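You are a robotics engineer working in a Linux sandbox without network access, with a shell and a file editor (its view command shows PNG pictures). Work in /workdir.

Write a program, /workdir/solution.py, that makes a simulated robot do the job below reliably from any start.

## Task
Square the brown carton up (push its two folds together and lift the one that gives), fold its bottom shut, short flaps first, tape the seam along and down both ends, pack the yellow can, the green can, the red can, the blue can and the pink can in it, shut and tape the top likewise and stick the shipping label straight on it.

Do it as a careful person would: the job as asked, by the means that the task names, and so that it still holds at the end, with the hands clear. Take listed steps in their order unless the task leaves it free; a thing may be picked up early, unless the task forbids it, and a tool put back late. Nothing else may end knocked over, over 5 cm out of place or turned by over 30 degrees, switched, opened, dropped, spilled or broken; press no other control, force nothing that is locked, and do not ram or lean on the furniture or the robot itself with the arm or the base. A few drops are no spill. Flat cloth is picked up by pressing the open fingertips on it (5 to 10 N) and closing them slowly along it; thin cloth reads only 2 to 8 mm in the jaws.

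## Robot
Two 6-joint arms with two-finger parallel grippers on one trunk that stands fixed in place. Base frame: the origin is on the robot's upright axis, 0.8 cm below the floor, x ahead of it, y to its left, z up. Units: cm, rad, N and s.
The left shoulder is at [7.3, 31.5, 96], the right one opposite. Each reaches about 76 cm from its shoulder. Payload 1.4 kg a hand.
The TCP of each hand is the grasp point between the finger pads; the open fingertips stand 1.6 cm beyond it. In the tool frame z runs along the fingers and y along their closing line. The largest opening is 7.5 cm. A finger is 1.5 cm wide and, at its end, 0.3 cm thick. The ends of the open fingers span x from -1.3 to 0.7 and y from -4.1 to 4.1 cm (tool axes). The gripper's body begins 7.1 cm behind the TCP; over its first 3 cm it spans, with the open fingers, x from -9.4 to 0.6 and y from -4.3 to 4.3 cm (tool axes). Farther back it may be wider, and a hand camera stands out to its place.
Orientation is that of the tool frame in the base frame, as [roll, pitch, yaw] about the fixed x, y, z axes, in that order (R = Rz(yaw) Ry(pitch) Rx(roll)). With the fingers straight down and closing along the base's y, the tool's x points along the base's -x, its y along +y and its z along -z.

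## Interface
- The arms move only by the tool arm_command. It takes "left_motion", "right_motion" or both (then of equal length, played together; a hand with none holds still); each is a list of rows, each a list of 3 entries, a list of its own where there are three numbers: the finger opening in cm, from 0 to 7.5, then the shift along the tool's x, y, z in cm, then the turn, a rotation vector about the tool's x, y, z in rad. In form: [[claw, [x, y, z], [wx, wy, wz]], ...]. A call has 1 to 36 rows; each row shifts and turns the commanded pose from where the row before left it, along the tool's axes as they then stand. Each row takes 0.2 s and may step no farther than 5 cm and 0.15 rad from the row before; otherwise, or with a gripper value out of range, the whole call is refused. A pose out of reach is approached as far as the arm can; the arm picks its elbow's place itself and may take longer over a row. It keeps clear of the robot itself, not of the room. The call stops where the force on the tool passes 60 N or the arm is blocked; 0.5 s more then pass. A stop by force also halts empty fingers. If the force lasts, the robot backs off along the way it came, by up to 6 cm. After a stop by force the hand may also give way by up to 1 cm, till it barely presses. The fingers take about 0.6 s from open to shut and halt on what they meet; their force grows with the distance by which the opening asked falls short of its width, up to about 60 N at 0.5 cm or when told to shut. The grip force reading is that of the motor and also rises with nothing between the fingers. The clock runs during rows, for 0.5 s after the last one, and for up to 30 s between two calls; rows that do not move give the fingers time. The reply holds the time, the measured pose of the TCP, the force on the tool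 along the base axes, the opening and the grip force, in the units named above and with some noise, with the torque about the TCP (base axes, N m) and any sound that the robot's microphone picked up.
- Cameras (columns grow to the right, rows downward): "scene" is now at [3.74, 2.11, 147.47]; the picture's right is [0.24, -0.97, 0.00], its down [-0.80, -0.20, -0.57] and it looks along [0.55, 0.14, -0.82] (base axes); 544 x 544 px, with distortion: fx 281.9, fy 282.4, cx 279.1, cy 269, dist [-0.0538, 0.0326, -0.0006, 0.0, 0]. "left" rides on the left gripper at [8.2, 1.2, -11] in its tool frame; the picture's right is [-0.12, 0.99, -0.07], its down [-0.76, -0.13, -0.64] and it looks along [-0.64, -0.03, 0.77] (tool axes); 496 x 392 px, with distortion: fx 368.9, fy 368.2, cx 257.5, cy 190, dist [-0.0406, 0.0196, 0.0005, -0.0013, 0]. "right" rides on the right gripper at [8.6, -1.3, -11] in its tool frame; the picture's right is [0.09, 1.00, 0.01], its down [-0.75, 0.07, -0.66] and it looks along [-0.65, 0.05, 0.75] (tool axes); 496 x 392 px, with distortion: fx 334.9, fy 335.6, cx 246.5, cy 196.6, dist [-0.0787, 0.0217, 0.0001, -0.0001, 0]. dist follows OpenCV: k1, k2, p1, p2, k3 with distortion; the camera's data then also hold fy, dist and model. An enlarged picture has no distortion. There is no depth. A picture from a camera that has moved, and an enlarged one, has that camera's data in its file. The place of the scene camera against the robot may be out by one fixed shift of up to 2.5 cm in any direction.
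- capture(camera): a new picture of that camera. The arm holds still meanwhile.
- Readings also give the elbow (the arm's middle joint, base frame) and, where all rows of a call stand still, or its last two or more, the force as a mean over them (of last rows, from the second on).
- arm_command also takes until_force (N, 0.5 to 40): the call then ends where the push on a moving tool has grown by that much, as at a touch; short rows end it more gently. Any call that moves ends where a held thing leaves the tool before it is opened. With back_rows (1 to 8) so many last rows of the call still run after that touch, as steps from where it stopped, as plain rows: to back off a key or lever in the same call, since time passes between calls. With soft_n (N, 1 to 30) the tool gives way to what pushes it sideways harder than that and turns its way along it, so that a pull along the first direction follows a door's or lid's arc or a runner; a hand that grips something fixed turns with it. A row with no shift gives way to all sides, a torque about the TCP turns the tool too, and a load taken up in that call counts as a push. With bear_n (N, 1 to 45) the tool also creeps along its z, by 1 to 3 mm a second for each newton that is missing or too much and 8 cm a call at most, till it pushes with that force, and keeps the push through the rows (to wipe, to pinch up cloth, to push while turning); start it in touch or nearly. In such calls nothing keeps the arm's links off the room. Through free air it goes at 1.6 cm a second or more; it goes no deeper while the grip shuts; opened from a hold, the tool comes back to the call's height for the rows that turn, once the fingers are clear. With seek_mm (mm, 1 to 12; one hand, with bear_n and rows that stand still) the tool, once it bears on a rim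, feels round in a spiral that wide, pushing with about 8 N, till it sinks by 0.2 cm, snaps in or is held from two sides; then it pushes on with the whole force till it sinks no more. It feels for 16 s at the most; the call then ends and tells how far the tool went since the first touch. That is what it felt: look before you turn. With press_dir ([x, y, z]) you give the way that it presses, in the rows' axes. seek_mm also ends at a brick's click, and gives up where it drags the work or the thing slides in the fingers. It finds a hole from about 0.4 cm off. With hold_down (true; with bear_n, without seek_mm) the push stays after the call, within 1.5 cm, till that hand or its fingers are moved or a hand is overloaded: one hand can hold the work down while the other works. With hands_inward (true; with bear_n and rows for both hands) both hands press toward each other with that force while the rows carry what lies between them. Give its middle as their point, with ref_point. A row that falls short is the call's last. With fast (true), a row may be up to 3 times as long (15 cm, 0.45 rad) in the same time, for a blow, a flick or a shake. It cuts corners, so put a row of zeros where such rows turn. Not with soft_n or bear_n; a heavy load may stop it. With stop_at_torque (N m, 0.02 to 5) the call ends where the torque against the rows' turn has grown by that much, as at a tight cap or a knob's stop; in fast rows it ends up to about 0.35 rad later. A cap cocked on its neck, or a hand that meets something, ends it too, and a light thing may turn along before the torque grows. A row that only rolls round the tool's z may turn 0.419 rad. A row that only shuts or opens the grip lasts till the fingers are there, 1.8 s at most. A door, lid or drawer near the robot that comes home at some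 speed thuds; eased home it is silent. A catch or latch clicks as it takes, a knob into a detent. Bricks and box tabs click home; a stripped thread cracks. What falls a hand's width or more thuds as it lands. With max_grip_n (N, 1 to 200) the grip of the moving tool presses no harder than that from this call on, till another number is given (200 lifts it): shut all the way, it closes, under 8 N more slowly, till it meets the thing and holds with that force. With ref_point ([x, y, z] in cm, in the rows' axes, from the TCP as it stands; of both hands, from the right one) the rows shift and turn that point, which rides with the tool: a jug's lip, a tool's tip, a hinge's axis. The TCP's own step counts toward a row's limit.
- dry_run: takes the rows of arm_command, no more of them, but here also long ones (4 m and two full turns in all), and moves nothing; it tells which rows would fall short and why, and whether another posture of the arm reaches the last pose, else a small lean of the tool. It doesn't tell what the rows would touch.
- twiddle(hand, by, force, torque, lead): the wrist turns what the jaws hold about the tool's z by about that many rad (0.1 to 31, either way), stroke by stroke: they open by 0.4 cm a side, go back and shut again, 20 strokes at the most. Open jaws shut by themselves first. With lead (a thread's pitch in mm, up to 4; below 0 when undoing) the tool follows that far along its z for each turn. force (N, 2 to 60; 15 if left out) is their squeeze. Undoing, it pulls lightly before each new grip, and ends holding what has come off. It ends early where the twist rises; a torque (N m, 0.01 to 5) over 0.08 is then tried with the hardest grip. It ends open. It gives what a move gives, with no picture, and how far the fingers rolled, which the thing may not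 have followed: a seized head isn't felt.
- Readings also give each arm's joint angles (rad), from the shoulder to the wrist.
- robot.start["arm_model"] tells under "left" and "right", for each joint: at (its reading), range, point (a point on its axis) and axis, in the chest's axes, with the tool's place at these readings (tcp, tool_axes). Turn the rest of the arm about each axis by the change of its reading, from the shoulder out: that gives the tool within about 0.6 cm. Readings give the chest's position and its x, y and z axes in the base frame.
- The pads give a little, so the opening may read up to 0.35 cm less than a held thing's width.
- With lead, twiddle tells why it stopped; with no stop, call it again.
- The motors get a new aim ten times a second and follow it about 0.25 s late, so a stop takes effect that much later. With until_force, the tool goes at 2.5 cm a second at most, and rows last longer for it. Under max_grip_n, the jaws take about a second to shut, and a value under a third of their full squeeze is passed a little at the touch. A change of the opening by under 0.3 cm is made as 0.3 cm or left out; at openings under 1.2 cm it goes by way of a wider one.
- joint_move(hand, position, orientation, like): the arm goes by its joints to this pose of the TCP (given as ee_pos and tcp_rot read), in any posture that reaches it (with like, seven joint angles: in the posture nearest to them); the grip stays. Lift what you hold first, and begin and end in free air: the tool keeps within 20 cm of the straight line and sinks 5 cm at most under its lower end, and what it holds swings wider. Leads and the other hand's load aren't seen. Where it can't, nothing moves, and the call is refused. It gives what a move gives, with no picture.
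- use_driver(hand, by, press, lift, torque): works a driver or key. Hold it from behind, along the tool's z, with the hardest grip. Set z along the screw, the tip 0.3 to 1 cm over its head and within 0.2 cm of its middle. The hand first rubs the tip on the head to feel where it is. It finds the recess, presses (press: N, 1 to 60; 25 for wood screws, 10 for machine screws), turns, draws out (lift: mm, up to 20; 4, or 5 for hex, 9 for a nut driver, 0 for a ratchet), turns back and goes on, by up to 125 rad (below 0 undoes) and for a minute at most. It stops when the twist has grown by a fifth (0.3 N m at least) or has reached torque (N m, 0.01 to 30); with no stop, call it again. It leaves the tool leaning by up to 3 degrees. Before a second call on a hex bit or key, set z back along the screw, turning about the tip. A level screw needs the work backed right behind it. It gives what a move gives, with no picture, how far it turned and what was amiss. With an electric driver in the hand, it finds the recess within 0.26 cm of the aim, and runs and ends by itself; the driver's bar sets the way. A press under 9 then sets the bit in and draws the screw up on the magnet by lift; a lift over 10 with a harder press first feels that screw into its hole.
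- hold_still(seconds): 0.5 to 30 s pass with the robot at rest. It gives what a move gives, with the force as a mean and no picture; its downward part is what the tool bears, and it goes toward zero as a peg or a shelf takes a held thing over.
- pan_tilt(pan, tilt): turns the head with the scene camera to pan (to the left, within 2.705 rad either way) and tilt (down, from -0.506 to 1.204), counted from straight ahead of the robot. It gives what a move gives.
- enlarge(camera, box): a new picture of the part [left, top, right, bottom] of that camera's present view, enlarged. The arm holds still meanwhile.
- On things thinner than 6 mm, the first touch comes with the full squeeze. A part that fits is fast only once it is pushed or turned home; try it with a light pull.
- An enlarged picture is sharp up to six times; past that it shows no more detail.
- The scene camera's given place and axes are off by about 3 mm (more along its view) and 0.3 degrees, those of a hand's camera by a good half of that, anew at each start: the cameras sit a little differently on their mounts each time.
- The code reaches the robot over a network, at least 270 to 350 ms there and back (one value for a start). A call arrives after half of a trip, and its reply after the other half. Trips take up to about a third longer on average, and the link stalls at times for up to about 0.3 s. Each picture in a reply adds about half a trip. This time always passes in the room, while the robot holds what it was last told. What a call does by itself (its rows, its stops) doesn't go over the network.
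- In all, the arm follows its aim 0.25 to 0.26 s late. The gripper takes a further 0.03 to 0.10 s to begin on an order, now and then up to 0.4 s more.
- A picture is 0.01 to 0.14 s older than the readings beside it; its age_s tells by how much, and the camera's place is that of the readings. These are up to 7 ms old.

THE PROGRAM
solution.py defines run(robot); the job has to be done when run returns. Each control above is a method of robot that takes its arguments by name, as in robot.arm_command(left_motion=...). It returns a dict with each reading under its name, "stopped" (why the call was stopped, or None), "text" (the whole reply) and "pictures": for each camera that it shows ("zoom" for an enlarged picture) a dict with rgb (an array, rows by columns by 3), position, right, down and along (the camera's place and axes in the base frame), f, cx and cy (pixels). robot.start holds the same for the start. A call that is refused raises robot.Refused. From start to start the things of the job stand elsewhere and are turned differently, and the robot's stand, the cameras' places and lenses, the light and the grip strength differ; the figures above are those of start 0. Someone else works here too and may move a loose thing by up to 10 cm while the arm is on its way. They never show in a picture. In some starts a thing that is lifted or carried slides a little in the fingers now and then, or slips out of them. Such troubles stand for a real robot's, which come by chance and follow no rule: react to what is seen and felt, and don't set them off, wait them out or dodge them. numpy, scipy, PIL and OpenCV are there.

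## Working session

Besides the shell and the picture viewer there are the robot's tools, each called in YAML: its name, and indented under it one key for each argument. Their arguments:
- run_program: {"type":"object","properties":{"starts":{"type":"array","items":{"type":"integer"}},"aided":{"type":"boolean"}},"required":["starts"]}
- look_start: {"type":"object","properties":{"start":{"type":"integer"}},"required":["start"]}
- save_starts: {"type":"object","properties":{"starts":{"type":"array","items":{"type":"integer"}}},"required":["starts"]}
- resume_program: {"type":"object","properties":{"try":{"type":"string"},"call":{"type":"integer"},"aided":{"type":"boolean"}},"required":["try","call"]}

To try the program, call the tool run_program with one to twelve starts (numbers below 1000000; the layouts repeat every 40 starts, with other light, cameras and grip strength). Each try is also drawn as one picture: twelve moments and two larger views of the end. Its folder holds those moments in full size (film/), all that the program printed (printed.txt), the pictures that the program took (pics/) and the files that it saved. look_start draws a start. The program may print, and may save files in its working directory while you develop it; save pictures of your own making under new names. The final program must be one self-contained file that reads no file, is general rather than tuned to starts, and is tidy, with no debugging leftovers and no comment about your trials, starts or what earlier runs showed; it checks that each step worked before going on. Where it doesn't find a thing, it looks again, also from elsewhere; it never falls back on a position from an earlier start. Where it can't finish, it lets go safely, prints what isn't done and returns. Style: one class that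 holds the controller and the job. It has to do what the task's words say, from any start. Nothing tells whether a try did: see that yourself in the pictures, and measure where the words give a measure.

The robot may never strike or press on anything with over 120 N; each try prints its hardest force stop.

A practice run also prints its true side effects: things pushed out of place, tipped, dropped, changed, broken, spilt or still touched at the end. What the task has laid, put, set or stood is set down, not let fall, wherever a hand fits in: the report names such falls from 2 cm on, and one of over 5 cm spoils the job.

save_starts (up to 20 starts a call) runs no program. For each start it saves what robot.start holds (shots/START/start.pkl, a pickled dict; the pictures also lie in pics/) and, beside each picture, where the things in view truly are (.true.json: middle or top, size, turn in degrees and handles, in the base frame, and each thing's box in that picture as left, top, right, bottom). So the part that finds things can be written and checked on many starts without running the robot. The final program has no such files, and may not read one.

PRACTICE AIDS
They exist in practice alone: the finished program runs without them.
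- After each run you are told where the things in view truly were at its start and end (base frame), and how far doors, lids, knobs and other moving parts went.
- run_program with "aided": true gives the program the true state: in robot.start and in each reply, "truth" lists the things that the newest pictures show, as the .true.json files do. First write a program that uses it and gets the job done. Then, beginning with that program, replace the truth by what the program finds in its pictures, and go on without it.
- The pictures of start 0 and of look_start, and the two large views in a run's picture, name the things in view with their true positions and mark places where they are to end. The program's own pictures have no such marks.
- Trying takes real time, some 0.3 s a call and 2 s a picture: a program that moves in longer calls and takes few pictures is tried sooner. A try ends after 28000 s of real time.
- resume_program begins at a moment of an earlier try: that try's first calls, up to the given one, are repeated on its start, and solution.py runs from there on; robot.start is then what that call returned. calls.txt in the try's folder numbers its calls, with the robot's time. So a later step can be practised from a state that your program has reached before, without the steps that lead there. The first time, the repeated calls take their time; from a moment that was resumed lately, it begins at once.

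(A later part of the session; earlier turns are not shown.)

```bash
cd /workdir && cat src/55_fold.py
```

```text
    # ------------------------------------------------------------------ folding

    def crease(self, hand, flap, fork, end, give=0.13):
        """Folds a flap by the aims fork(angle, force), while the other hand leans against the push.

        The finger would slide down a stiff flap if it ran ahead, so it waits for it and pushes the harder.
        Give is how far, for each newton, the fingers and the carton yield without the joints showing it.
        """
        def stroke(*angles, dwell=0):
            aims = [placed(self.carton, fork(a, force=force)) for a in angles]
            self.move(step=0.7, dwell=dwell, **{
                hand: [changed(aim, give * aim[3] * LEVEL, force=aim[3]) for aim in aims],
                other: [changed(hold, force=hold[3] - aim[3] * LEVEL) for aim in aims]})
            return (self.lag(other) * LEVEL - self.lag(hand)) @ unit(aims[-1][3])

        other, trouble = OTHER[hand], f'a {"long" if flap > 1 else "short"} flap does not fold'
        hold, angle, force = self.aim[other], max(self.flaps[flap], 0), 5.5 if flap > 1 else 4.5
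        for _ in range(9):
            if angle > 55:
                break
            trail = stroke(angle + 10, angle + 20)
            self.log('crease', round(angle + 20), round(force, 1), round(trail, 1), self.lag(hand).round(1), self.lag(other).round(1))  #DEV
            angle, force = angle + np.clip(20 - 10 * trail, 0, 20), np.clip(force + trail, 3, 10)
        if angle <= 55:
            self.snap('trouble', self.carton[0])  #DEV
            raise RuntimeError(trouble)
        stroke(*np.linspace(angle, end, 6)[1:], dwell=2)
        self.expect(trouble, hand)

    def splay_long_flaps(self, rock=0):
        """Bends both a little outward, so that the short flaps pass between them.

        For want of reach, the empty carton may be rocked toward the robot meanwhile.
        """
        def pinch(hand, height, opening, angle=0):
            out, ahead = -SIDE[hand] * Y, np.sign((self.carton[0] - ARMS[hand][1]) @ self.carton[1][:, 0]) * X
            place, lean = (2, 0.4) if hand == 'left' and not rock else (-6, 1.1)
            flap = out * WIDTH / 2 + out[1] * X * rock * angle / 160, rotation(np.cross(Z, out) * rad(angle))
            return placed(flap, (height * Z + place * ahead, frame(lean * ahead - Z, -ahead), opening, NIL))

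        self.approach(**{hand: lambda hand=hand: pinch(hand, 10.5, 4.5) for hand in HANDS[::-1]})
        self.move_both(self.carton, pinch, [(9.5, 4.5), (6, 4.5)])
        self.grip(0, *HANDS)
        (p, axes), edge = self.carton, vec(0, -WIDTH / 2, -HEIGHT - FLAP)
        rocked = axes @ turn(0, rad(rock))
        self.move_both((p + (axes - rocked) @ edge, rocked), pinch, [(6, 0, 14)], spin=0.06, dwell=1)
        self.snap('splayed', p)  #DEV
        self.move_both(self.carton, pinch, [(6, 0, 3)], spin=0.06)
        self.grip(3, *HANDS)
        self.move_both(self.carton, pinch, [(10.5, 3, 1)])
        self.flaps[2:] = -3

    def fold_bottom_short_flaps(self):
        """Folds both at once, and then so far into the carton that they spring back to level."""
        def fork(hand, angle, radius=LEVER, force=0, opening=3.5):
            return on_flap(SIDE[hand] * X, 0.3 * Y, angle, radius, force, opening)

        def poke(hand, angle, radius=3.6, force=0):
            tilt = np.interp(angle, (90, 140), (8, 3.5))
            return on_flap(SIDE[hand] * X, 0.3 * Y, angle, radius, force, 0, tilt, -2 * Y)

        self.turn_carton(self.on_bench(-2, 0, -90))
        self.splay_long_flaps(rock=8)
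        self.approach(**{hand: lambda hand=hand: fork(hand, -12, 9.5) for hand in HANDS})
        stroke = [(angle, LEVER, min(angle / 3, 3.8)) for angle in range(0, 101, 5)]
        self.move_both(self.carton, fork, [(-12, 9), (-12,), (-5,), *stroke], step=0.6, dwell=2)
        self.expect('a short flap does not fold', *HANDS)
        self.move_both(self.carton, fork, [(angle, LEVER, 0, 0) for angle in (85, 65, 45)])
        self.move_both(self.carton, poke, [(40,)])
        self.flaps[:2] = 52
        self.see_carton()
        for deepest in (150, 165, 170):
            angles = np.linspace(55, deepest, 10)
            self.move_both(self.carton, poke, [(a, 3.6, np.interp(a, (60, 120), (0, 4.5))) for a in angles], step=1, dwell=2)
            self.expect('a short flap does not go down', *HANDS)
            self.move_both(self.carton, poke, [(a,) for a in angles[::-2]] + [(45, 4)])
            self.flaps[:2] = 95
            self.see_carton()
        self.move_both(self.carton, poke, [(8, 9)])

    def turn_carton(self, goal):
        """Leads the carton by a long flap to a pose."""
        def grasp(hand, side, x, lean, camera):
            flap = side * WIDTH / 2 * Y, turn(0, side * rad(max(self.flaps[2 + (side > 0)], 0)))
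            return hand, [placed(flap, (vec(x, 0, z), frame(lean * X - Z, camera * X), 5, NIL)) for z in (11, 10, 6)]

        def reach(choice):
            return self.margin(choice[0], *[placed(pose, choice[1][0]) for pose in poses])

        if apart(self.carton, goal) < 2.5:
            return
        poses = [between(self.carton, goal, t) for t in np.linspace(0, 1, 7)]
        sides = [side for side, angle in zip((-1, 1), self.flaps[2:]) if angle < self.flaps[2:].min() + 15]
        hand, (above, near, pinch) = max(starmap(grasp, product(HANDS, sides, (-5, 5), (-0.5, 0.5), (-1, 1))), key=reach)
        self.park(OTHER[hand])
        self.approach(**{hand: lambda: above})
        self.move(self.carton, **{hand: [near, pinch]})
        self.pinch_flaps(hand)
        self.move(**{hand: [placed(between(self.carton, goal, t), changed(pinch, opening=0)) for t in np.linspace(0, 1, 7)]})
        self.grip(5, hand)
        self.move(goal, **{hand: above})
        self.carton = goal
        self.see_carton()
        if apart(self.carton, goal) > 6:
            raise RuntimeError('the carton does not follow the hand')

    def pinch_flaps(self, *hands):
        self.grip(0, *hands)
        if not all(0.12 < self.opening(hand) < 1 for hand in hands):
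            raise RuntimeError('the fingers missed a flap')

    @staticmethod
    def long_fork(hand, angle, radius=LEVER, force=0, opening=3.5, shift=NIL):
        """The aim for folding the long flap on the hand's own side."""
        tilt, lean = (np.interp(angle, (0, 45), (18, 26)), 0.25) if hand == 'left' else (28, 0.2)
        return on_flap(-SIDE[hand] * Y, lean * X, angle, radius, force, opening, tilt, shift)

    def fold_bottom_long_flaps(self):
        """Creases one after the other, while the other hand keeps the carton from sliding."""
        left, right = (partial(self.long_fork, hand) for hand in HANDS)
        self.turn_carton(self.on_bench(-0.5, -1, -16))
        self.approach(left=lambda: left(-10, 9.5), right=lambda: right(-10, 9.5))
        self.move(self.carton, left=[left(-13, 3.5), left(0, 3.5, 0, 2.8)], right=[right(-12), right(max(self.flaps[2], 0))])
        self.crease('right', 2, right, 95, 0.24)
        self.move(self.carton, 2, left=[left(-16, 3.5), left(-12)],
                  right=[right(a, opening=0) for a in SPRINGING] + [right(20, 3.2, opening=0)])
        self.flaps[2] = 48
        self.see_carton()
        self.move(self.carton, 0.8, left=left(max(self.flaps[3], 0)),
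                  right=[right(a, 3.2, force, 0) for a, force in ((45, 2), (60, 6), (75, 9), (92, 15))])
        self.crease('left', 3, left, 95, 0.18)
        self.move(self.carton, 2, left=[left(a, opening=0) for a in SPRINGING] + [left(20, 9, opening=0)],
                  right=[right(a, 3.2, opening=0) for a in SPRINGING] + [right(0, 9, opening=0)])
        self.flaps[3] = 48
        if self.see_carton()[2:].min() < 30:
            raise RuntimeError('the long flaps are not creased')

    def turn_carton_over(self):
        """Lifts it between a left fingertip, as the pivot, and the open right fingers, which roll it round."""
        def hold(hand, height, roll, tilt, force=11, gap=0):
            wall = (WIDTH + BOARD) / 2 + gap
            if hand == 'left':
                way = turn(1, -rad(np.interp(height, (12, 29), (20, 60)))) @ -Z
                return touch(vec(0, wall, height), frame(0.4 * way - Y, -X - way[0] * Z), 0, -force * Y)
            axes = turn(0, -rad(tilt)) @ turn(1, rad(roll + 12)) @ frame(Y, X)
            return touch(vec(0, -wall - 1.7 * np.sin(rad(tilt)), height), axes, 3.2, force * Y)

        def room(pose):
            arms = [self.balls_at(hand, *[placed(pose, hold(hand, *w)) for w in landing]) for hand in HANDS]
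            return min(1, *[gap for balls in arms for gap in self.gaps(balls, 'carton').values()])

        if self.stance == 'upright':
            return
        start, top, end, down = 11.4, 29, 7.3, (-(HEIGHT + FLAP) * Z, EYE)
        landing = [(end, 180, 16), (end, 180, 16, 0), (end + 0.5, 180, 18, 0, 1.5), (end + 6, 180, 20, 0, 4)]
        self.approach(**{hand: lambda hand=hand: placed(down, hold(hand, start + 2, 22, 18, 0, 4)) for hand in HANDS})
        foot = (self.carton[0] + down[0], self.carton[1])
        goal = max(((self.bench + vec(x, y, 0), turn(2, rad(-16))) for x in (0, 2) for y in (0, 3, -2, 6)), key=room)
        self.move_both(foot, hold, [(start, 10, 15, 0, 2), (start, 0, 15, 0), (start, 0, 15)], step=0.7, dwell=1)
        self.show('squeezed')  #DEV
        self.move_both(foot, hold, [(20, 0, 8)])
        self.move_both(goal, hold, [(top, roll, 0) for roll in range(0, 181, 30)])
        self.show('rolled'); self.snap('rolled', goal[0] + 29 * Z)  #DEV
        self.stance, self.flaps = 'upright', np.zeros(4)
        self.carton, self.shear = (goal[0] + (HEIGHT + BOARD) * Z, goal[1]), 180 - self.shear
        self.move_both(goal, hold, [(13, 180, 8)])
        self.expect('the carton has slid in the hands', *HANDS)
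        self.move_both(goal, hold, landing, step=0.7)
        self.see_carton()

    def clasp(self, pose, hand, gap=0, force=0, rise=0):
        """The aim with shut fingers against a long wall of the packed carton, bearing some of its weight."""
        out, lean = -SIDE[hand] * Y, vec(0.1 + 0.3 * SIDE[hand] * yaw_of(pose), 0, -0.34)
        return placed(pose, touch(out * ((WIDTH + BOARD) / 2 + gap) + (rise - 3.5) * Z, frame(lean - out, 0.3 * Z - X),
                                  0, force * (0.22 * Z - out)))

    def slide_carton(self, goal):
        """Takes the packed carton between both hands and leads it to a pose."""
        def move(pose, *waypoints):
            self.move_both((NIL, EYE), partial(self.clasp, pose), waypoints, step=1)

        if apart(self.carton, goal) < 2:
            return
        self.approach(**{hand: lambda hand=hand: placed(undone(self.carton), self.clasp(self.carton, hand, 3, 0, 3))
                         for hand in HANDS})
        move(self.carton, (1.7,), (0,), (0, 12))
        self.move(step=1, **{hand: [self.clasp(between(self.carton, goal, t), hand, 0, 12) for t in (0.3, 0.6, 1)]
                             for hand in HANDS})
        self.catch_up()
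        move(goal, (0, 12), (0,), (1,), (2.5, 0, 4))
        self.carton = goal
        self.see_carton()
        if apart(self.carton, goal) > 3:
            raise RuntimeError('the carton does not follow the hands')

    def fold_top_short_flaps(self):
        """Folds one after the other onto the cans, and leaves one left fingertip on each, since they spring back."""
        def near(angle, radius=5.4, force=0, tilt=25):
            return on_flap(-X, 0.3 * Y, angle, radius, force, 4, tilt, -0.5 * Y)

        def far(angle, radius=5.3, force=0):
            return on_flap(X, -0.3 * Y, angle, radius, force, 4, np.clip(angle / 5, 0, 12) - radius, 0.5 * Y)

        def bridge(angle, force=0):
            return on_flap(X, -0.3 * Y, angle, 6.9, force, 7.5, 0, 4.2 * Y)

        self.flaps[:2] = self.flaps[:2].clip(0, 50)
        down = np.clip(90 + 8 * (self.carton[0][2] - 0.5 - self.cans['pink'][2]), 95, 104)
        self.approach(left=lambda: far(-12, 9.5), right=lambda: near(-12, 9.5))
        self.move(self.carton, left=[far(-24, 3.2), far(min(self.flaps[1], 30), 3)], right=[near(-14), near(self.flaps[0])])
        self.crease('right', 0, near, down, 0.18)
        self.move(self.carton, left=[far(-24, 3.2), far(-16, 5.5)], right=near(down, 5, 15))
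        self.flaps[0] = down
        self.see_carton()
        self.move(self.carton, left=far(self.flaps[1]))
        self.crease('left', 1, far, down)
        self.move(self.carton, left=[far(a) for a in SPRINGING] + [bridge(35)], right=near(down, 5, 7, 40))
        self.flaps[1] = 52
        self.see_carton()
        self.move(self.carton, 0.6, left=[bridge(a) for a in np.linspace(40, down, 6)] + [bridge(down, 18)])
        self.expect('the short flaps do not go down', 'left')
        self.move(self.carton, right=[changed(near(down, 5, 0, 40), way) for way in (NIL, vec(-4, -1, 2), vec(-7, -2, 10))])
        self.flaps[:2] = down
        self.see_carton()

    def fold_top_long_flaps(self):
        """The right hand folds its flap and keeps it down, so that the left one is free to crease the other."""
        def right(angle, radius=None, force=0):
            return on_flap(-Y, 0.1 * X, angle, radius or np.interp(angle, (60, 90), (5.5, 5)), force, 3.2,
                           np.interp(angle, (70, 90), (45, 38)), 8 * X)

        left = partial(self.long_fork, 'left', shift=5.5 * X)
        self.travel('right', right(-15, 9.3), self.carton)
        self.move(self.carton, right=[right(-12), right(max(self.flaps[2], 0))])
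        self.crease('right', 2, right, 90)
        hold = self.aim['left']
        self.move(left=[changed(hold), changed(hold, 10 * Z + self.carton[1][:, 1])],
                  right=changed(self.aim['right'], force=-9 * Z))
        self.move(self.carton, right=self.long_fork('right', 92, 5, 14, 0, 8 * X))
        self.flaps[:3] = 90
        self.travel('left', left(-10, 9.5), self.carton)
        self.see_carton()
        self.move(self.carton, left=[left(-12), left(max(self.flaps[3], 0))])
        self.crease('left', 3, left, 95, 0.18)
        self.move(self.carton, 2, left=[left(a, opening=0) for a in SPRINGING] + [left(20, 10, opening=0)],
                  right=[self.long_fork('right', a, 5, 0, 0, 8 * X) for a in (92, *SPRINGING)])
        self.flaps[2:] = 48
        if self.see_carton()[2:].min() < 30:
            raise RuntimeError('the long flaps are not creased')
```

```bash
cd /workdir && sed -n 171,200p runs/095_start121/log.txt | cut -c1-330; echo; sed -n 179,189p runs/095_start148/log.txt | cut -c1-400; echo; sed -n 197,231p runs/095_start131/log.txt | cut -c1-250
```

```text
[378] CHECKPOINT shut_top  t 825.0
[381] see carton [ 37.9   8.8  85.9 -18.   90.    0.    0.    0.    0. ] 0.97 T ft1 lt-1
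[383] short [-0.5 -0.1 -0. ] [ 1.4 -0.3 -0. ]
[384] short [ 0.3  0.3 -0. ] [-0.4  0.1 -0. ]
[386] see carton [39.1  4.9 85.9  6.  91.   0.   0.   0.   0. ] 0.94 T ft1 lt-1
[389] see carton [39.1  4.9 85.9  6.  91.   0.   0.   0.   0. ] 0.82 T ft1 lt-1 lw87
[393] splayed TRUE babo=90 bato=-13 frto=-13 leto=-1 lewa=87 ([39.8, -2.6, 80.1], -174.0, 90) [39.0, 5.0, 75.1]
[396] CHECKPOINT splayed t 875.4
[399] see carton [39.2  5.  85.9  8.  91.   0.   0.  -3.  -3. ] 0.46 T bt-1 ft-1 lt-1 lw87
[401] crease 20 4.5 -0.4 [-0.2 -0.2 -0.4] [-0.5 -0.  -0.5]
[402] crease 40 4.1 -0.3 [-0.3 -0.2 -0.3] [-0.4 -0.1 -0.4]
[403] crease 60 3.8 -0.2 [-0.3 -0.2 -0.2] [-0.3 -0.1 -0.3]
[404] expect a short flap does not fold [ 0.5 -0.1  0.1]
[406] see carton [39.3  5.  85.9  8.  91.  98.   0.  -3.  -3. ] 0.62 T bt-1 ft-1 lt2 lw87 rt99
[408] crease 20 4.5 0.2 [ 0.4  0.  -0.2] [ 0.2 -0.5 -0.7]
[409] crease 38 4.7 0.7 [0.8 0.1 0.2] [ 0.1 -0.6 -0.7]
[410] crease 51 5.4 -0.5 [-0.2 -0.1 -0.5] [ 0.1 -0.6 -0.7]
[411] crease 71 4.9 -1.1 [-0.3 -0.1 -1.1] [-0.  -0.6 -0.7]
[412] expect a short flap does not fold [-0.1 -0.1 -0.3]
[414] see carton [38.8  4.7 85.9  6.  91.  98.  36.  -3.  -3. ] 0.49 T bt-1 ft-1 lt52 rt99
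[415] expect the short flaps do not go down [ 0.2  0.2 -0.5]
[417] see carton [38.8  5.1 85.9  6.  91.  98.  98.  -3.  -3. ] 0.55 T bt-1 ft-1 lt99 lw87 rt99
[417] CHECKPOINT shorts t 920.3
[420] crease 20 5.5 0.6 [ 0.3 -0.9 -0.2] [ 0.1 -0.2 -0.5]
[421] TEXT right hand out of reach, approached as far as the arm can: row 1 (row 1: the arm would meet the other arm; short by 0.6 cm and 0.0 rad)
[423] TROUBLE a move failed: out of reach
[432] SEARCH carton
[434] see carton [39.1  4.8 85.9  7.  92.  72.  87.   7.  -2. ] 0.94 T bt-1
[434] spill 0.0
[435] see carton [ 84.2  17.4  85.9   8.   91.  103.   56.    2.   12. ] 0.51 T bt-1

[405] CHECKPOINT shut_top  t 858.6
[408] see carton [ 38.6   9.1  84.7 -20.   89.    0.    0.    0.    0. ] 0.95 T ft1 lt2 rt1
[410] short [-0.3 -0.  -0. ] [ 0.7 -0.3 -0. ]
[412] see carton [40.1  5.  84.7 -4.  89.   0.   0.   0.   0. ] 0.93 T ft1 lt2 lw87 rt1
[415] see carton [40.1  5.  84.7 -3.  90.   0.   0.   0.   0. ] 0.69 T ft1 lt2 lw87 rt1
[419] splayed TRUE babo=90 bato=-14 frto=-13 leto=2 lewa=87 rito=1 ([39.4, -2.9, 78.8], 176.0, 90) [39.9, 4.8, 73.9]
[422] CHECKPOINT splayed t 906.1
[424] TEXT right hand out of reach, approached as far as the arm can: row 10 (row 10: the arm would meet the other arm; short by 0.7 cm and 0.122 rad)
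[425] TROUBLE a move failed: out of reach
[428] TEXT right hand out of reach, approached as far as the arm can: row 1 (row 1: the arm would meet the other arm; short by 2.1 cm and 0.017 rad)
[432] LEANT 10.96

[409] CHECKPOINT shut_top  t 842.3
[413] see carton [ 37.1   8.7  84.8 -18.   91.    0.    0.    0.    0. ] 0.97 T 
[415] short [-0.5 -0.  -0. ] [ 0.6 -0.3 -0. ]
[417] see carton [38.8  5.  84.8  0.  92.   0.   0.   0.   0. ] 0.93 T 
[420] see carton [38.8  4.9 84.8  1.  92.   0.   0.   0.   0. ] 0.73 T lw87
[424] splayed TRUE babo=90 bato=-12 frto=-13 lewa=87 ([39.1, -2.5, 78.8], -179.0, 90) [39.1, 5.2, 73.8]
[427] CHECKPOINT splayed t 893.7
[430] see carton [38.8  5.4 84.8  0.  92.   0.   0.  -3.  -3. ] 0.53 T bt-1 ft-1 lw87
[432] crease 20 4.5 -0.3 [-0.3 -0.1 -0.3] [-0.5  0.3 -0.5]
[433] crease 40 4.2 -0.1 [-0.5  0.  -0.2] [-0.5  0.3 -0.5]
[434] crease 60 4.0 -0.1 [-0.4  0.1 -0.2] [-0.3  0.2 -0.4]
[435] expect a short flap does not fold [-0.  -0.1 -0.4]
[437] see carton [ 37.9   4.8  84.8   0.   92.  103.    0.   -3.   -3. ] 0.62 T bt-1 ft-1 lt1 lw87 rt104
[439] crease 20 4.5 0.5 [ 0.3  0.1 -0.2] [-0.3 -0.4 -0.7]
[440] crease 35 5.0 0.6 [ 0.3  0.1 -0.1] [-0.5 -0.5 -0.8]
[441] crease 49 5.6 -0.4 [-0.5 -0.  -0.7] [-0.6 -0.4 -0.8]
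[442] crease 69 5.2 -0.8 [-0.5 -0.1 -1. ] [-0.7 -0.3 -0.8]
[443] expect a short flap does not fold [-0.4 -0.1 -0.3]
[445] see carton [ 36.4   4.8  84.8   0.   94.  103.   51.   -3.   -3. ] 0.55 T bt-1 ft-1 lt55 rt104
[446] expect the short flaps do not go down [ 0.3  0.3 -0. ]
[448] see carton [ 36.6   4.9  84.8   2.   94.  103.  103.   -3.   -3. ] 0.75 T bt-1 ft-1 lt99 lw87 rt100
[448] CHECKPOINT shorts t 940.1
[451] crease 20 5.5 0.0 [ 0.3 -0.2  0.2] [ 0.6 -0.3 -0.6]
[452] crease 40 5.5 0.7 [ 0.9 -1.1 -0.4] [ 0.7  0.1 -0.6]
[453] crease 53 6.2 1.2 [ 1.4 -0.9  0.4] [ 0.7  0.5 -0.6]
[454] crease 61 7.4 1.6 [ 1.6 -0.9  0.9] [ 0.6  0.6 -0.6]
[455] crease 66 8.9 1.8 [ 1.7 -0.9  1.2] [ 0.6  0.7 -0.6]
[456] crease 68 10.0 1.9 [ 1.8 -0.9  1.4] [ 0.7  0.7 -0.6]
[457] crease 69 10.0 1.9 [ 1.9 -0.7  1.4] [ 0.6  0.7 -0.6]
[458] crease 70 10.0 1.9 [ 1.9 -0.7  1.5] [ 0.6  0.8 -0.6]
[459] crease 71 10.0 2.0 [ 1.9 -0.7  1.6] [ 0.6  0.8 -0.6]
[460] trouble TRUE babo=90 bato=-1 frto=11 leto=104 lewa=88 rito=104 ([40.4, -0.2, 78.8], -164.0, 90) [38.2, 7.2, 73.8]
[460] TROUBLE a long flap does not fold
[469] SEARCH carton
[471] see carton [37.8  7.1 84.8 16.  93.  62.  84.   2.  -0. ] 0.96 T bt-1
```

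```bash
cd /workdir && cat src/10_motion.py src/90_run.py
```

```text
    # ------------------------------------------------------------------ readings

    def call(self, name, **arguments):
        reply = getattr(self.robot, name)(**arguments)
        self.reading.update(reply)
        return reply

    def opening(self, hand):
        return self.reading[hand + '_opening']

    def read_pose(self, hand):
        return (vec(*self.reading[hand + '_ee_pos']),
                Rotation.from_euler('xyz', self.reading[hand + '_tcp_rot']).as_matrix())

    def joint_error(self, hand, q):
        """What the joints' readings lack: zero errors, sag and play."""
        neck, axes = links(ARMS[hand], q)[3]
        lever = jacobian(ARMS[hand], q, neck + axes @ vec(1, 0, 6))[2]
        return self.joint_offset[hand] - JOINT_SAG * lever - JOINT_PLAY * self.last_way[hand]

    def joints(self, hand):
        q = inverse(ARMS[hand], *self.read_pose(hand))[0]
        return q + self.joint_error(hand, q)

    def pose(self, hand):
        return forward(self.arm[hand], self.joints(hand))

    def tip(self, hand, pose=None):
        """The point that works: between the fingertips, or on the thing held."""
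        p, axes = (pose or self.pose(hand))[:2]
        return p + axes @ (self.held[hand]['tip'] if self.held[hand] else FINGERTIP)

    def lag(self, hand):
        """Where the working point is, seen from where it is meant to be."""
        return self.tip(hand) - self.tip(hand, self.aim[hand])

    def push(self, hand):
        """The force that the working point exerts, from the give of the soft joints."""
        q, trust = self.joints(hand), 1 / vec(0.4, 1.2, 0.8, 0.1, 0.1, 0.1)
        torque = JOINT_STIFFNESS * (self.posture[hand] - q)
        lever = jacobian(self.arm[hand], q, self.tip(hand)) * trust
        return self.aim[hand][3] + np.linalg.lstsq(lever.T, torque * trust, rcond=None)[0]

    # ------------------------------------------------------------------ motion

    def take_over(self, hand, opening, reset=False):
        """Goes on from where the hand is. The robot does so after a stop; else it has to be reset."""
        self.commanded[hand] = self.read_pose(hand)
        if reset:
            with suppress(self.robot.Refused):
                self.call('joint_move', hand=hand, position=self.reading[hand + '_ee_pos'],
                          orientation=self.reading[hand + '_tcp_rot'])
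        self.posture[hand] = self.joints(hand)
        self.aim[hand] = (*self.pose(hand), float(np.clip(opening, 0, 7.5)), NIL)

    def within_reach(self, hand, aim):
        """The aim, leant a little about its working point if the arm would hardly reach it otherwise."""
        def leant(spin):
            return tip + rotation(spin) @ (aim[0] - tip), rotation(spin) @ aim[1], *aim[2:]

        tip, lean = self.tip(hand, aim), NIL
        for _ in range(6):
            margin = self.margin(hand, leant(lean))
            if margin > 0.09:
                break
            slope = vec(*[self.margin(hand, leant(lean + 0.01 * axis)) - margin for axis in EYE]) / 0.01
            lean = lean + slope * (0.1 - margin) / (slope @ slope + 1e-6)
            lean = lean / max(norm(lean) / 0.4, 1)
        self.leant = max(getattr(self, 'leant', 0), deg(norm(lean)))  #DEV
        return leant(lean)

    def lead(self, hand, aim):
        """The pose to command so that the soft joints reach the aim against friction, load and force."""
        p, axes, _, force = self.within_reach(hand, aim)
        q = np.clip(inverse(self.arm[hand], p, axes)[0], JOINT_LOW, JOINT_HIGH)
        friction = vec(4.5, 0.39 * norm((p - axes @ WRIST_TO_TCP - ARMS[hand][1])[:2]), 10, 8, 7, 7) / 1000
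        self.last_way[hand] = np.clip(self.last_way[hand] + 2 * (q - self.posture[hand]) / friction, -1, 1)
        self.posture[hand], self.aim[hand] = q, aim
        torque = force @ jacobian(self.arm[hand], q, self.tip(hand, aim))
        if self.held[hand]:
            torque += self.held[hand]['weight'] * jacobian(self.arm[hand], q, p + axes @ self.held[hand]['middle'])[2]
        q = q - self.joint_error(hand, q) + friction * self.last_way[hand] + torque / JOINT_STIFFNESS
        q[2] = max(q[2], 0.3)
        return forward(ARMS[hand], np.clip(q, JOINT_LOW + 0.02, JOINT_HIGH - 0.02))

    def rows_for(self, aims):
        """Rows of arm_command that take the hands on to their next aims."""
        steps = {}
        for hand, aim in aims.items():
            p, axes = self.commanded[hand]
            self.commanded[hand] = new = self.lead(hand, aim)
            steps[hand] = (float(aim[2]), (new[0] - p) @ axes, rotvec_of(axes.T @ new[1]))
        n = 1 + int(max(max(norm(shift) / 4.9, norm(spin) / 0.148) for _, shift, spin in steps.values()))
        return [{hand: [opening, (shift @ rotation(spin * i / n) / n).tolist(), (spin / n).tolist()]
                 for hand, (opening, shift, spin) in steps.items()} for i in range(n)]

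    def play(self, paths):
        """Runs lists of closely spaced aims, one list a hand, and gives the text of the replies."""
        aims = [dict(zip(paths, step)) for step in zip(*paths.values())]
        rows, done, text = [], 0, ''
        while rows or done < len(aims):
            while done < len(aims) and len(rows) < 36:
                rows += [(done, row) for row in self.rows_for(aims[done])]
                done += 1
            batch, rows = rows[:36], rows[36:]
            reply = self.call('arm_command', **{h + '_motion': [row[h] for _, row in batch] for h in paths})
            text += reply['text']
            trouble = reply['stopped'] or ('out of reach' if 'out of reach' in reply['text'] else None)
            if trouble:
                loss = re.search(r'row (\d+) \((\w+) hand\): the held thing left', trouble)
                for hand in paths:
                    self.take_over(hand, batch[0][1][hand][0], not loss)
                if not loss:
                    raise RuntimeError(f'a move failed: {trouble}')
                if self.held[loss[2]]:
                    name, self.held[loss[2]] = self.held[loss[2]]['name'], None
                    raise RuntimeError(f'the {name} slipped out of the hand')
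                rows, done = [], min(batch[min(int(loss[1]), len(batch)) - 1][0] + 1, len(aims) - 1)
        return text

    def move(self, pose=(NIL, EYE), step=1.5, spin=0.1, dwell=0, **ways):
        """Straight moves of left and right through an aim or a list of them, given in the frame of a pose.

        Step and spin are the most for a row; dwell is a number of rows at rest after the move.
        """
        ways = {hand: [self.aim[hand]] + [placed(pose, aim) for aim in (way if isinstance(way, list) else [way])]
                for hand, way in ways.items()}
        paths = {hand: [] for hand in ways}
        for k in range(1, max(map(len, ways.values()))):
            legs = {hand: (way[min(k, len(way)) - 1], way[min(k, len(way) - 1)]) for hand, way in ways.items()}
            n = 1 + int(max(max(norm(b[0] - a[0]) / step, norm(rotvec_of(a[1].T @ b[1])) / spin,
                                norm(b[3] - a[3]) / 3) for a, b in legs.values()) - 1e-6)
            for hand, (a, b) in legs.items():
                paths[hand] += [(*between(a, b, t), b[2], a[3] + (b[3] - a[3]) * t) for t in np.arange(1, n + 1) / n]
        return self.play({hand: path + path[-1:] * dwell for hand, path in paths.items()})

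    def move_both(self, pose, aim_of, waypoints, **options):
        """Both hands through aim_of(hand, *waypoint)."""
        self.move(pose, **{hand: [aim_of(hand, *w) for w in waypoints] for hand in HANDS}, **options)

    def expect(self, trouble, *hands, within=2.2):
        """Fails if something has kept a hand from its aim."""
        self.log('expect', trouble, *[self.lag(hand).round(1) for hand in hands])  #DEV
        if any(norm(self.lag(hand)) > within for hand in hands):
            self.snap('trouble', self.carton[0])  #DEV
            raise RuntimeError(trouble)

    def catch_up(self):
        """Leads both hands on along the table by as much as they trail, till they are where they were meant to be."""
        goals = {hand: self.tip(hand, self.aim[hand]) for hand in HANDS}
        for _ in range(3):
            short = {hand: (goals[hand] - self.tip(hand)) * LEVEL for hand in HANDS}
            self.log('short', *[v.round(1) for v in short.values()])  #DEV
            if max(map(norm, short.values())) < 0.8:
                break
            self.move(step=0.7, **{hand: changed(aim, short[hand], force=aim[3]) for hand, aim in self.aim.items()})

    def nudge(self, hand, shift, step=1.5):
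        self.move(step=step, **{hand: changed(self.aim[hand], shift)})

    def grip(self, opening, *hands):
        self.move(dwell=2, **{hand: changed(self.aim[hand], opening=opening) for hand in hands})

    def margin(self, hand, *aims):
        """How far the joints stay from their limits in all of the aims."""
        return min(inverse(self.arm[hand], *aim[:2])[1] for aim in aims)

    def balls_at(self, hand, *aims):
        """Middles and radii of balls that cover the arm in all of the aims."""
        postures = np.array([inverse(self.arm[hand], *aim[:2])[0] for aim in aims])
        points, radii = arm_balls(self.arm[hand], postures, hand_balls(aims[0][2]))
        return points.reshape(-1, 3), np.tile(radii, len(aims))

    def gaps(self, balls, *ignored):
        """The gap between some balls and each obstacle."""
        return {name: (box_gap(balls[0], box) - balls[1]).min()
                for name, box in [*self.obstacles.items(), *enumerate(TRUNK)] if name not in ignored}

    def clearance(self, hand, postures, opening):
        """Least gap from the arm and its load to the other arm, the trunk and the obstacles.

        The wrist also has to stay ahead of the shoulder, or the arm would swing round.
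        """
        def balls(h, w):
            return np.vstack([hand_balls(w)] + ([self.held[h]['balls']] if self.held[h] else []))

        other, postures = OTHER[hand], np.atleast_2d(postures)
        (shoulder, upper), _, _, (neck, _), _ = links(self.arm[hand], postures)
        points, radii = arm_balls(self.arm[hand], postures, balls(hand, opening))
        others, their_radii = arm_balls(self.arm[other], self.posture[other][None], balls(other, self.aim[other][2]))
        gap = (norm(points[:, :, None] - others[0], axis=-1) - their_radii).min(-1) - 1
        for box in TRUNK + list(self.obstacles.values()):
            gap = np.minimum(gap, box_gap(points, box))
        return np.minimum((gap - radii).min(1), np.cross(neck - shoulder, upper[:, :, 1])[:, 2] - 6)

    def route(self, hand, start, goal, opening):
        """Postures that lead from start to goal round the obstacles."""
        def distance(a, b):
            return norm((a - b) * JOINT_LEVER, axis=-1)

        def free(a, b):
            q = np.linspace(a, b, int(distance(a, b) / 2) + 2)
            needed = np.minimum(ends[0] + 0.15 * distance(q, start), ends[1] + 0.15 * distance(q, goal)) - 0.2
            return (self.clearance(hand, q, opening) > np.minimum(2.5, needed)).all()

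        ends = self.clearance(hand, [start, goal], opening)
        if free(start, goal):
            return [start, goal]
        random = np.random.default_rng(0)
        trees, found = ([[start]], [[goal]]), []
        for i in range(2000):
            q = start + (goal - start) * random.uniform(-0.1, 1.1)
            q = q + random.normal(size=6) * random.uniform(2, 12 + i / 40) / JOINT_LEVER
            q = np.clip(q, JOINT_LOW + vec(0.1, 0.1, 0.5, 0.1, 0.1, 0.1), JOINT_HIGH - 0.1)
            if self.clearance(hand, q, opening)[0] < 2.5:
                continue
            grown = []
            for tree in trees:
                for path in tree[:1] + sorted(tree[1:], key=lambda branch: distance(branch[-1], q))[:1]:
                    if free(path[-1], q):
                        tree.append(path + [q])
                        grown.append(tree[-1])
                        break
            if len(grown) == 2:
                found.append(np.array(grown[0] + grown[1][-2::-1]))
            if found and i > 80:
                return min(found, key=lambda way: distance(way[1:], way[:-1]).sum())
        raise RuntimeError(f'the {hand} arm finds no free way')

    def travel(self, hand, aim, pose=(NIL, EYE)):
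        """Goes through free air to an aim; the fingers change their opening half way."""
        goal, margin = inverse(self.arm[hand], *self.within_reach(hand, placed(pose, aim))[:2])
        if margin < 0:
            raise RuntimeError(f'the {hand} arm does not reach')
        before = self.aim[hand][2]
        way = self.route(hand, self.posture[hand], goal, max(aim[2], before))
        poses = []
        for a, b in zip(way, way[1:]):
            p, axes = forward(self.arm[hand], np.linspace(a, b, 21))
            spins = rotvec_of(axes[:-1].transpose(0, 2, 1) @ axes[1:])
            n = 1 + int(20 * max(norm(np.diff(p, axis=0), axis=1).max() / 4.3, norm(spins, axis=1).max() / 0.13))
            poses += zip(*forward(self.arm[hand], np.linspace(a, b, n + 1)[1:]))
        self.play({hand: [(*pose, before if i < len(poses) // 2 else aim[2], NIL) for i, pose in enumerate(poses)]})

    def park(self, *hands):
        for hand in hands:
            if norm(self.posture[hand] - PARKED) > 0.1:
                self.travel(hand, (*forward(self.arm[hand], PARKED), 7.5, NIL))

    # ------------------------------------------------------------------ the job

    def on_bench(self, x, y, yaw):
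        """A pose of the standing carton, near the place of work."""
        return vec(self.bench[0] + x, self.bench[1] + y, self.carton[0][2]), turn(2, rad(yaw))

    def let_go(self):
        """Eases off, puts back what the hands carry, and takes them out of the way."""
        with suppress(RuntimeError):
            self.move(**{hand: (*self.pose(hand), self.aim[hand][2], NIL) for hand in HANDS})
        hands = sorted(HANDS, key=lambda hand: -self.tip(hand)[2])
        for hand in hands:
            with suppress(RuntimeError):
                self.grip(0 if self.held[hand] else np.clip(self.opening(hand) + 1.5, 3, 7.5), hand)
                self.nudge(hand, np.clip(self.table + 29 - self.tip(hand)[2], 0, 12) * Z)
            self.take_over(hand, self.aim[hand][2], True)
        for hand in hands:
            name = self.held[hand]['name'] if self.held[hand] else ''
            if name == 'tape gun':
                self.put_gun_down(self.gun)
            elif name.endswith('can'):
                self.travel(hand, changed(self.held[hand]['from'], 11 * Z, 0))
                self.set_can_down(hand, name.split()[0], self.held[hand]['from'], 7.5)
                self.nudge(hand, 7 * Z)
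            self.park(hand)

    def attempt(self, step, *arguments, tries=3):
        """Runs a step; where it fails, lets go, looks at everything again and begins the step anew."""
        for left in range(tries)[::-1]:
            try:
                self.save(step.__name__ + ' ' + ' '.join(a for a in arguments if isinstance(a, str)))  #DEV
                return step(*arguments)
            except RuntimeError as trouble:
                self.log('TROUBLE', trouble)  #DEV
                if not left:
                    raise
                print(f'Trying again: {trouble}.')
            self.let_go()
            self.see_flaps()
            for colour in SLOTS:
                if colour not in self.packed and colour not in self.obstacles:
                    self.see_can(colour, 'scene')

    def lay_carton_open(self):
        if self.shear < 5:
            self.make_room()
        self.save('room')  #DEV
        self.open_carton()

    def square_up(self):
        self.attempt(self.lay_carton_open, tries=5)
        self.attempt(self.stand_carton_up)
        self.attempt(self.true_carton_up)

    def shut_bottom(self):
        self.attempt(self.fold_bottom_short_flaps)
        self.attempt(self.fold_bottom_long_flaps)

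    def tape(self):
        self.take_gun()
        self.hold_flaps_shut()
        self.tape_seam()
        self.put_gun_down(self.gun)

    def pack_cans(self):
        self.attempt(self.turn_carton, self.on_bench(-3, 9, -18))
        self.park('right')
        for colour in SLOTS:
            self.attempt(self.pack_can, colour, tries=4)

    def shut_top(self):
        if self.flaps[2:].min() < 30:
            self.slide_carton(self.on_bench(-2, 5, 0))
            self.splay_long_flaps()
            self.save('splayed')  #DEV
            self.fold_top_short_flaps()
            self.save('shorts')  #DEV
            self.fold_top_long_flaps()
            self.save('longs')  #DEV
        self.slide_carton(self.on_bench(0.5, 0, -16))

    def put_gun_back(self):
        if self.gun_home is not None:
            self.grip_gun(-1)
            self.put_gun_down(self.gun_home)

    def steps(self):
        def attempts(step):
            return lambda: self.attempt(step)

        return {'measuring the arms': self.calibrate, 'finding the things': self.survey,
                'squaring the carton up': self.square_up, 'folding its bottom shut': self.shut_bottom,
                'taping the bottom': attempts(self.tape), 'turning the carton over': attempts(self.turn_carton_over),
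                'packing the cans': self.pack_cans, 'folding the top shut': attempts(self.shut_top),
                'taping the top': attempts(self.tape), 'putting the tape gun back': attempts(self.put_gun_back),
                'sticking the label on': lambda: self.attempt(self.stick_label, tries=1)}

    def work(self):
        steps = self.steps()
        try:
            for name in list(steps):
                steps[name]()
                del steps[name]
            print('The carton is packed, taped and labelled.')
        except (RuntimeError, self.robot.Refused) as trouble:
            print(f'Stopped: {trouble}. Not done: {", ".join(steps)}.')
            self.log('FAILED |', trouble)  #DEV
            with suppress(RuntimeError, self.robot.Refused):
                self.let_go()


def run(robot):
    CartonPacker(robot).work()
```

```bash
cd /workdir && cat src/constants.py src/helpers.py src/shapes.py; grep -n "def hand_balls" -A32 src/00_head.py
```

```text
# Looks, against the colour of the table: least and most hue, saturation and brightness
LOOKS = {'card': ((8, 0.24, -1), (46, 2, 9)), 'tape': ((16, 0.5, -1), (42, 2, 9)),
         'yellow': ((37, 0.33, -1), (72, 2, 9)), 'green': ((90, 0.16, -1), (170, 2, 9)),
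         'red': ((-14, 0.35, -1), (21, 2, 9)), 'blue': ((195, 0.2, -1), (255, 2, 9)),
         'pink': ((-65, 0.13, -1), (0, 0.6, 9)), 'black': ((-99, -1, -1), (999, 2, 0.48)),
         'white': ((-99, -1, 0.6), (999, 0.22, 9)), 'any': ((-99, -1, -1), (999, 2, 9))}
USUAL_TABLE = 74

# The carton. Its frame has x along the seam and lies in the middle of the upper rim; while the carton is
# flat or on its side, it lies on the table under the middle of the lower long wall.
LENGTH, WIDTH, HEIGHT, FLAP, BOARD = 21.2, 15.2, 11.1, 7.5, 0.37
LEVER = 5.7  # from a flap's hinge to the finger that folds it
SPRINGING = (75, 60, 45, 30)  # the angles by which a finger follows a flap back up

# The cans: x and y in the carton, and the heading, tilt and lean that keep the hand off the upright flaps
SLOTS = {'yellow': (6.8, -3.6, 180, 44, 11), 'green': (-0.2, -3.6, 180, -3, 11), 'red': (-7, -3.6, 180, -3, 11),
         'blue': (3.9, 3.9, 90, 3, 0), 'pink': (-3.9, 3.9, 90, 3, 0)}
# Radius and depth, as shares of a can's, of the rings between its pale and its painted bands
CAN_RINGS = vec((1, 0.9), (1, 0.84), (1, 0.81), (1, 0.635), (1, 0.235), (1, 0.17), (0.85, 0.04), (0.85, 0))

# The tape gun. Its frame lies in its middle, with x along the handle toward the roll.
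GUN_ROLLER, GUN_ROLL, GUN_GRIP = vec(14.15, -5.05, 0), vec(3.4, 0.85, 0), vec(-6.2, -1.75, -0.7)
GUN_PARTS = {'gun handle': (vec(-9.05, -1.75, 0), vec(6.15, 1, 1.6)), 'gun roll': (GUN_ROLL, vec(5.1, 5.1, 2.9)),
             'gun nose': (vec(11.5, -3.5, 0), vec(3.8, 2.8, 2.9))}
GUN_BALLS = np.array([(-14, -1.75, 0, 1.6), (-11, -1.75, 0, 1.6), (13, -4, 0, 3), (9.5, -3, 0, 3)]
                     + [(3.4 + 3 * np.cos(a), 0.85 + 3 * np.sin(a), 0, 3) for a in np.arange(6) * np.pi / 3])

# The shipping label. Its frame lies in its middle, with x from the free end toward the feeder.
LABEL, FEEDER, FEEDER_MIDDLE = vec(11.4, 7.6, 0), vec(10.8, 11.8, 7.5), vec(2.95, 0, -3.75)


def plan_view(picture, middle, axes, half, density):
    """The picture laid on the plane of the first two axes; columns run along the first, rows along the second."""
    a, b = (np.arange(-round(h * density), round(h * density) + 1) / density for h in half)
    pixels = project(picture, middle + a[None, :, None] * axes[:, 0] + b[:, None, None] * axes[:, 1])
    return cv2.remap(picture['rgb'], pixels.astype(np.float32), None, cv2.INTER_LINEAR)


def opened(mask, size):
    """The mask without what is thinner than size."""
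    disc = cv2.getStructuringElement(cv2.MORPH_ELLIPSE, (size, size))
    return cv2.morphologyEx(mask.astype(np.uint8), cv2.MORPH_OPEN, disc)


def blobs(mask):
    """The pixels of each connected part of a mask, the largest first."""
    count, parts, stats, _ = cv2.connectedComponentsWithStats(mask.astype(np.uint8))
    return [np.argwhere(parts == i)[:, ::-1] for i in sorted(range(1, count), key=lambda i: -stats[i, 4])]


def yaw_of(pose):
    return np.arctan2(pose[1][1, 0], pose[1][0, 0])


def pose_of(numbers):
    return numbers[:3], turn(2, numbers[3])


def between(a, b, t):
    """The pose part of the way from one pose to another."""
    return a[0] + (b[0] - a[0]) * t, a[1] @ rotation(rotvec_of(a[1].T @ b[1]) * t)


def apart(a, b):
    """How far two poses are from each other; a turn counts as it moves a point 10 cm out."""
    return norm(a[0] - b[0]) + 10 * norm(a[1][:, 0] - b[1][:, 0])


def placed(pose, aim):
    """An aim given in the frame of a pose."""
    return pose[0] + pose[1] @ aim[0], pose[1] @ aim[1], aim[2], pose[1] @ aim[3]


def undone(pose):
    """The base frame as seen from a pose."""
    return -pose[0] @ pose[1], pose[1].T


def changed(aim, shift=NIL, opening=None, force=NIL):
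    return aim[0] + shift, aim[1], aim[2] if opening is None else opening, force


def touch(point, axes, opening=0, force=NIL):
    """The aim that has the middle of the fingertips at a point."""
    return point - axes @ FINGERTIP, axes, opening, force


def downward(heading, tilt):
    """Tool axes with the camera toward a heading, and the fingers down and tilted away from it."""
    return turn(2, heading) @ turn(1, rad(tilt)) @ frame(-Z, X)


def on_flap(out, ahead, angle, radius, force=0, opening=0, tilt=20, shift=NIL):
    """The aim (carton frame) with the outer finger's tip on the outer face of the flap on the side out.

    The hand tilts outward; along the hinge the fingers lean by ahead, with the camera behind them.
    They close once the flap has passed under the inner one.
    """
    opening *= angle + tilt < 120
    hinge = out * LENGTH / 2 - 0.3 * Z if out[0] else out * WIDTH / 2
    flap, hand = (rotation(np.cross(out, Z) * rad(a)) for a in (angle, -tilt))
    point = hinge + flap @ (radius * Z + 0.2 * out) - hand @ out * opening / 2 + shift
    return touch(point, frame(hand @ -Z + ahead, -ahead), opening, -force * flap @ out)


def corners(box):
    return box[0] + np.array(list(product((-1, 1), repeat=3))) * box[2] @ box[1].T


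def drum(*rings):
    """Points on rings (radius, height) about the z axis."""
    return np.vstack([turn(2, np.arange(24) * np.pi / 12) @ vec(radius, 0, height) for radius, height in rings])


def laid(pose, parts):
    """A shape put at a pose. A shape lists convex parts as (points, look); later ones hide earlier ones."""
    return [(pose[0] + points @ pose[1].T, look) for points, look in parts]


def box_round(shape, axes):
    points = np.vstack([part[0] for part in shape]) @ axes
    return axes @ (points.min(0) + points.max(0)) / 2, axes, np.ptp(points, axis=0) / 2


def drawn(picture, shape):
    """The number of the part that each pixel shows, or 0; at half the picture's size."""
    canvas = np.zeros(picture['rgb'][::2, ::2].shape[:2], np.uint8)
    for number, (points, _) in enumerate(shape, 1):
        points = points[unit(points - picture['position']) @ picture['axes'][:, 2] > 0.4]
        if len(points):
            cv2.fillConvexPoly(canvas, cv2.convexHull(np.int32(8 * project(picture, points))), number, shift=4)
    return canvas


def carton_shape(pose, depth, shear, flaps, eye, filled=False):
    """The walls below the rim and the flaps (at -x, +x, -y and +y) above it, as seen from a point."""
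    across = turn(2, rad(shear)) @ X
    floor = corners((NIL, np.c_[X, across, Z], vec(LENGTH, WIDTH, 0) / 2))
    sides = [(0.5, floor - 2 * Z, 'any') if filled else (-1, floor - depth * Z, 'card')]
    for k, (way, angle) in enumerate(zip((-1, 1, -1, 1), rad(flaps))):
        hinge, half = (X * LENGTH / 2, across * WIDTH / 2) if k < 2 else (across * WIDTH / 2, -X * LENGTH / 2)
        out = way * unit(np.cross(half, Z))
        for rank, bend, reach in ((0, 0, -depth), (2 - k // 2, angle, FLAP)):
            along, normal = np.cos(bend) * Z - np.sin(bend) * out, np.cos(bend) * out + np.sin(bend) * Z
            middle = way * hinge + along * reach / 2 - (rank == 2) * BOARD * Z
            facing = normal @ ((eye - pose[0]) @ pose[1] - middle) > 0
            sides.append((3 + (rank + 1) % 3 if facing else rank,
                          corners((middle, np.c_[half, along, normal], vec(1, reach / 2, BOARD / 2))), 'card'))
    return laid(pose, [side[1:] for side in sorted(sides, key=lambda side: side[0])])


def can_shape(top, axis, radius, height, colour, eye):
    rings = CAN_RINGS * vec(radius, -height)
    parts = [(drum(*rings[k:k + 2]), colour if k % 2 else None) for k in range(len(rings) - 1)]
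    return laid((top, frame(axis, X + 0.1 * Z)), parts[::1 if axis @ (eye - top) > -height / 2 else -1])


def gun_shape(pose):
    roll, roller = drum((5.35, -2.4), (5.35, 2.4)), drum((1.2, -2.4), (1.2, 2.4))
    run = np.array([(x, y, z) for x, y in ((8, 3.6), (13.1, -5.6)) for z in (-2.4, 2.4)])
    middle, half = GUN_PARTS['gun handle']
    return laid(pose, [(GUN_ROLLER + roller, None), (run, 'tape'), (GUN_ROLLER + roller[24:], 'black'),
                       (GUN_ROLL + roll, 'tape'), (corners((middle, EYE, half)), 'red'),
                       (GUN_ROLL + roll[24:], 'tape'), (GUN_ROLL + drum((3.7, 2.4)), 'red')])


def label_shape(pose):
    """The feeder and the label."""
    return laid(pose, [(corners((FEEDER_MIDDLE, EYE, FEEDER / 2)), 'black'), (corners((NIL, EYE, LABEL / 2)), 'white')])


def likeness(tints, look):
    """From -1 to 1, how much each pixel has a look; a dark one tells little of a colour."""
    least, most = LOOKS[look]
    margin = np.clip((np.minimum(tints - least, most - tints) / (4, 0.07, 0.12)).min(2), -1, 1)
    return np.float32(margin if look == 'black' else margin * np.clip(tints[..., 2] / 0.4, 0, 1) ** 2)


def around(guess, reach, step):
    """The guess, and copies of it with its first two numbers spread over a disc."""
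    line = np.arange(-reach, reach + 0.1, step)
    return [guess] + [np.r_[guess[:2] + shift, guess[2:]] for shift in product(line, line) if norm(shift) <= reach]


def climb(score, count):
    """Pattern search from zero for the numbers with the highest score."""
    x = np.zeros(count)
    best = score(x)
    for scale in (0.4, 1, 0.5, 0.25, 0.12, 0.06, 0.03):
        for _ in range(12):
            start = x
            for k in range(count + 1):
                way = scale * np.eye(count)[k] if k < count else x - start
                for trial in (x + way, x - way):
                    if (value := score(trial)) > best:
                        best, x = value, trial
                        break
            if x is start:
                break
    return x
119:def hand_balls(opening):
120-    """Balls (x, y, z, radius) in the tool frame that cover the gripper and its camera."""
121-    w = opening / 2
122-    half = np.array([(-0.3, w + 0.1, 0.8, 0.9), (-1, w + 0.2, -1.5, 1.5), (-1.8, w + 0.4, -4.3, 2.3),
123-                     (-5, w + 0.6, -6, 2), (-1.7, 2, -9, 2.9), (-7, 2, -9, 2.9)])
124-    middle = [(-4.4, 0, -13, 3.5), (-4.4, 0, -17, 4.5), (8.6, 0, -11.7, 2.5), (3.5, 0, -11.5, 1.6)]
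125-    return np.vstack([middle, half, half * vec(1, -1, 1, 1)])
126-
127-
128-def arm_balls(arm, postures, balls):
129-    """Middles and radii of balls that cover the arm and the given balls on its tool."""
130-    _, (elbow, fore), (_, wrist), (neck, _), (p, tool) = links(arm, postures)
131-    arm = [elbow, neck + wrist @ vec(-6.7, 0, 0)] + [elbow + fore @ vec(-6, 0, z) for z in (4, 9, 14, 19, 24.5)]
132-    on_tool = p[:, None] + np.einsum('nij,kj->nki', tool, balls[:, :3])
133-    return np.hstack([np.stack(arm, 1), on_tool]), np.r_[5, 4.7, 4, 3.5, 3.5, 3.5, 4.5, balls[:, 3]]
134-
135-
136-def box_gap(points, box):
137-    middle, axes, half = box
138-    d = np.abs((points - middle) @ axes) - half
139-    return norm(np.maximum(d, 0), axis=-1) + np.minimum(d.max(-1), 0)
140-
141-
142-def project(picture, points):
143-    """Pixels of points of the base frame."""
144-    local = (points - picture['position']) @ picture['axes']
145-    n = local[..., :2] / local[..., 2:]
146-    r2 = (n ** 2).sum(-1, keepdims=True)
147-    return picture['centre'] + picture['focus'] * n * (1 + picture['k'][0] * r2 + picture['k'][1] * r2 ** 2)
148-
149-
150-def rays(picture, pixels):
151-    """Directions in the base frame that pixels look along."""
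```

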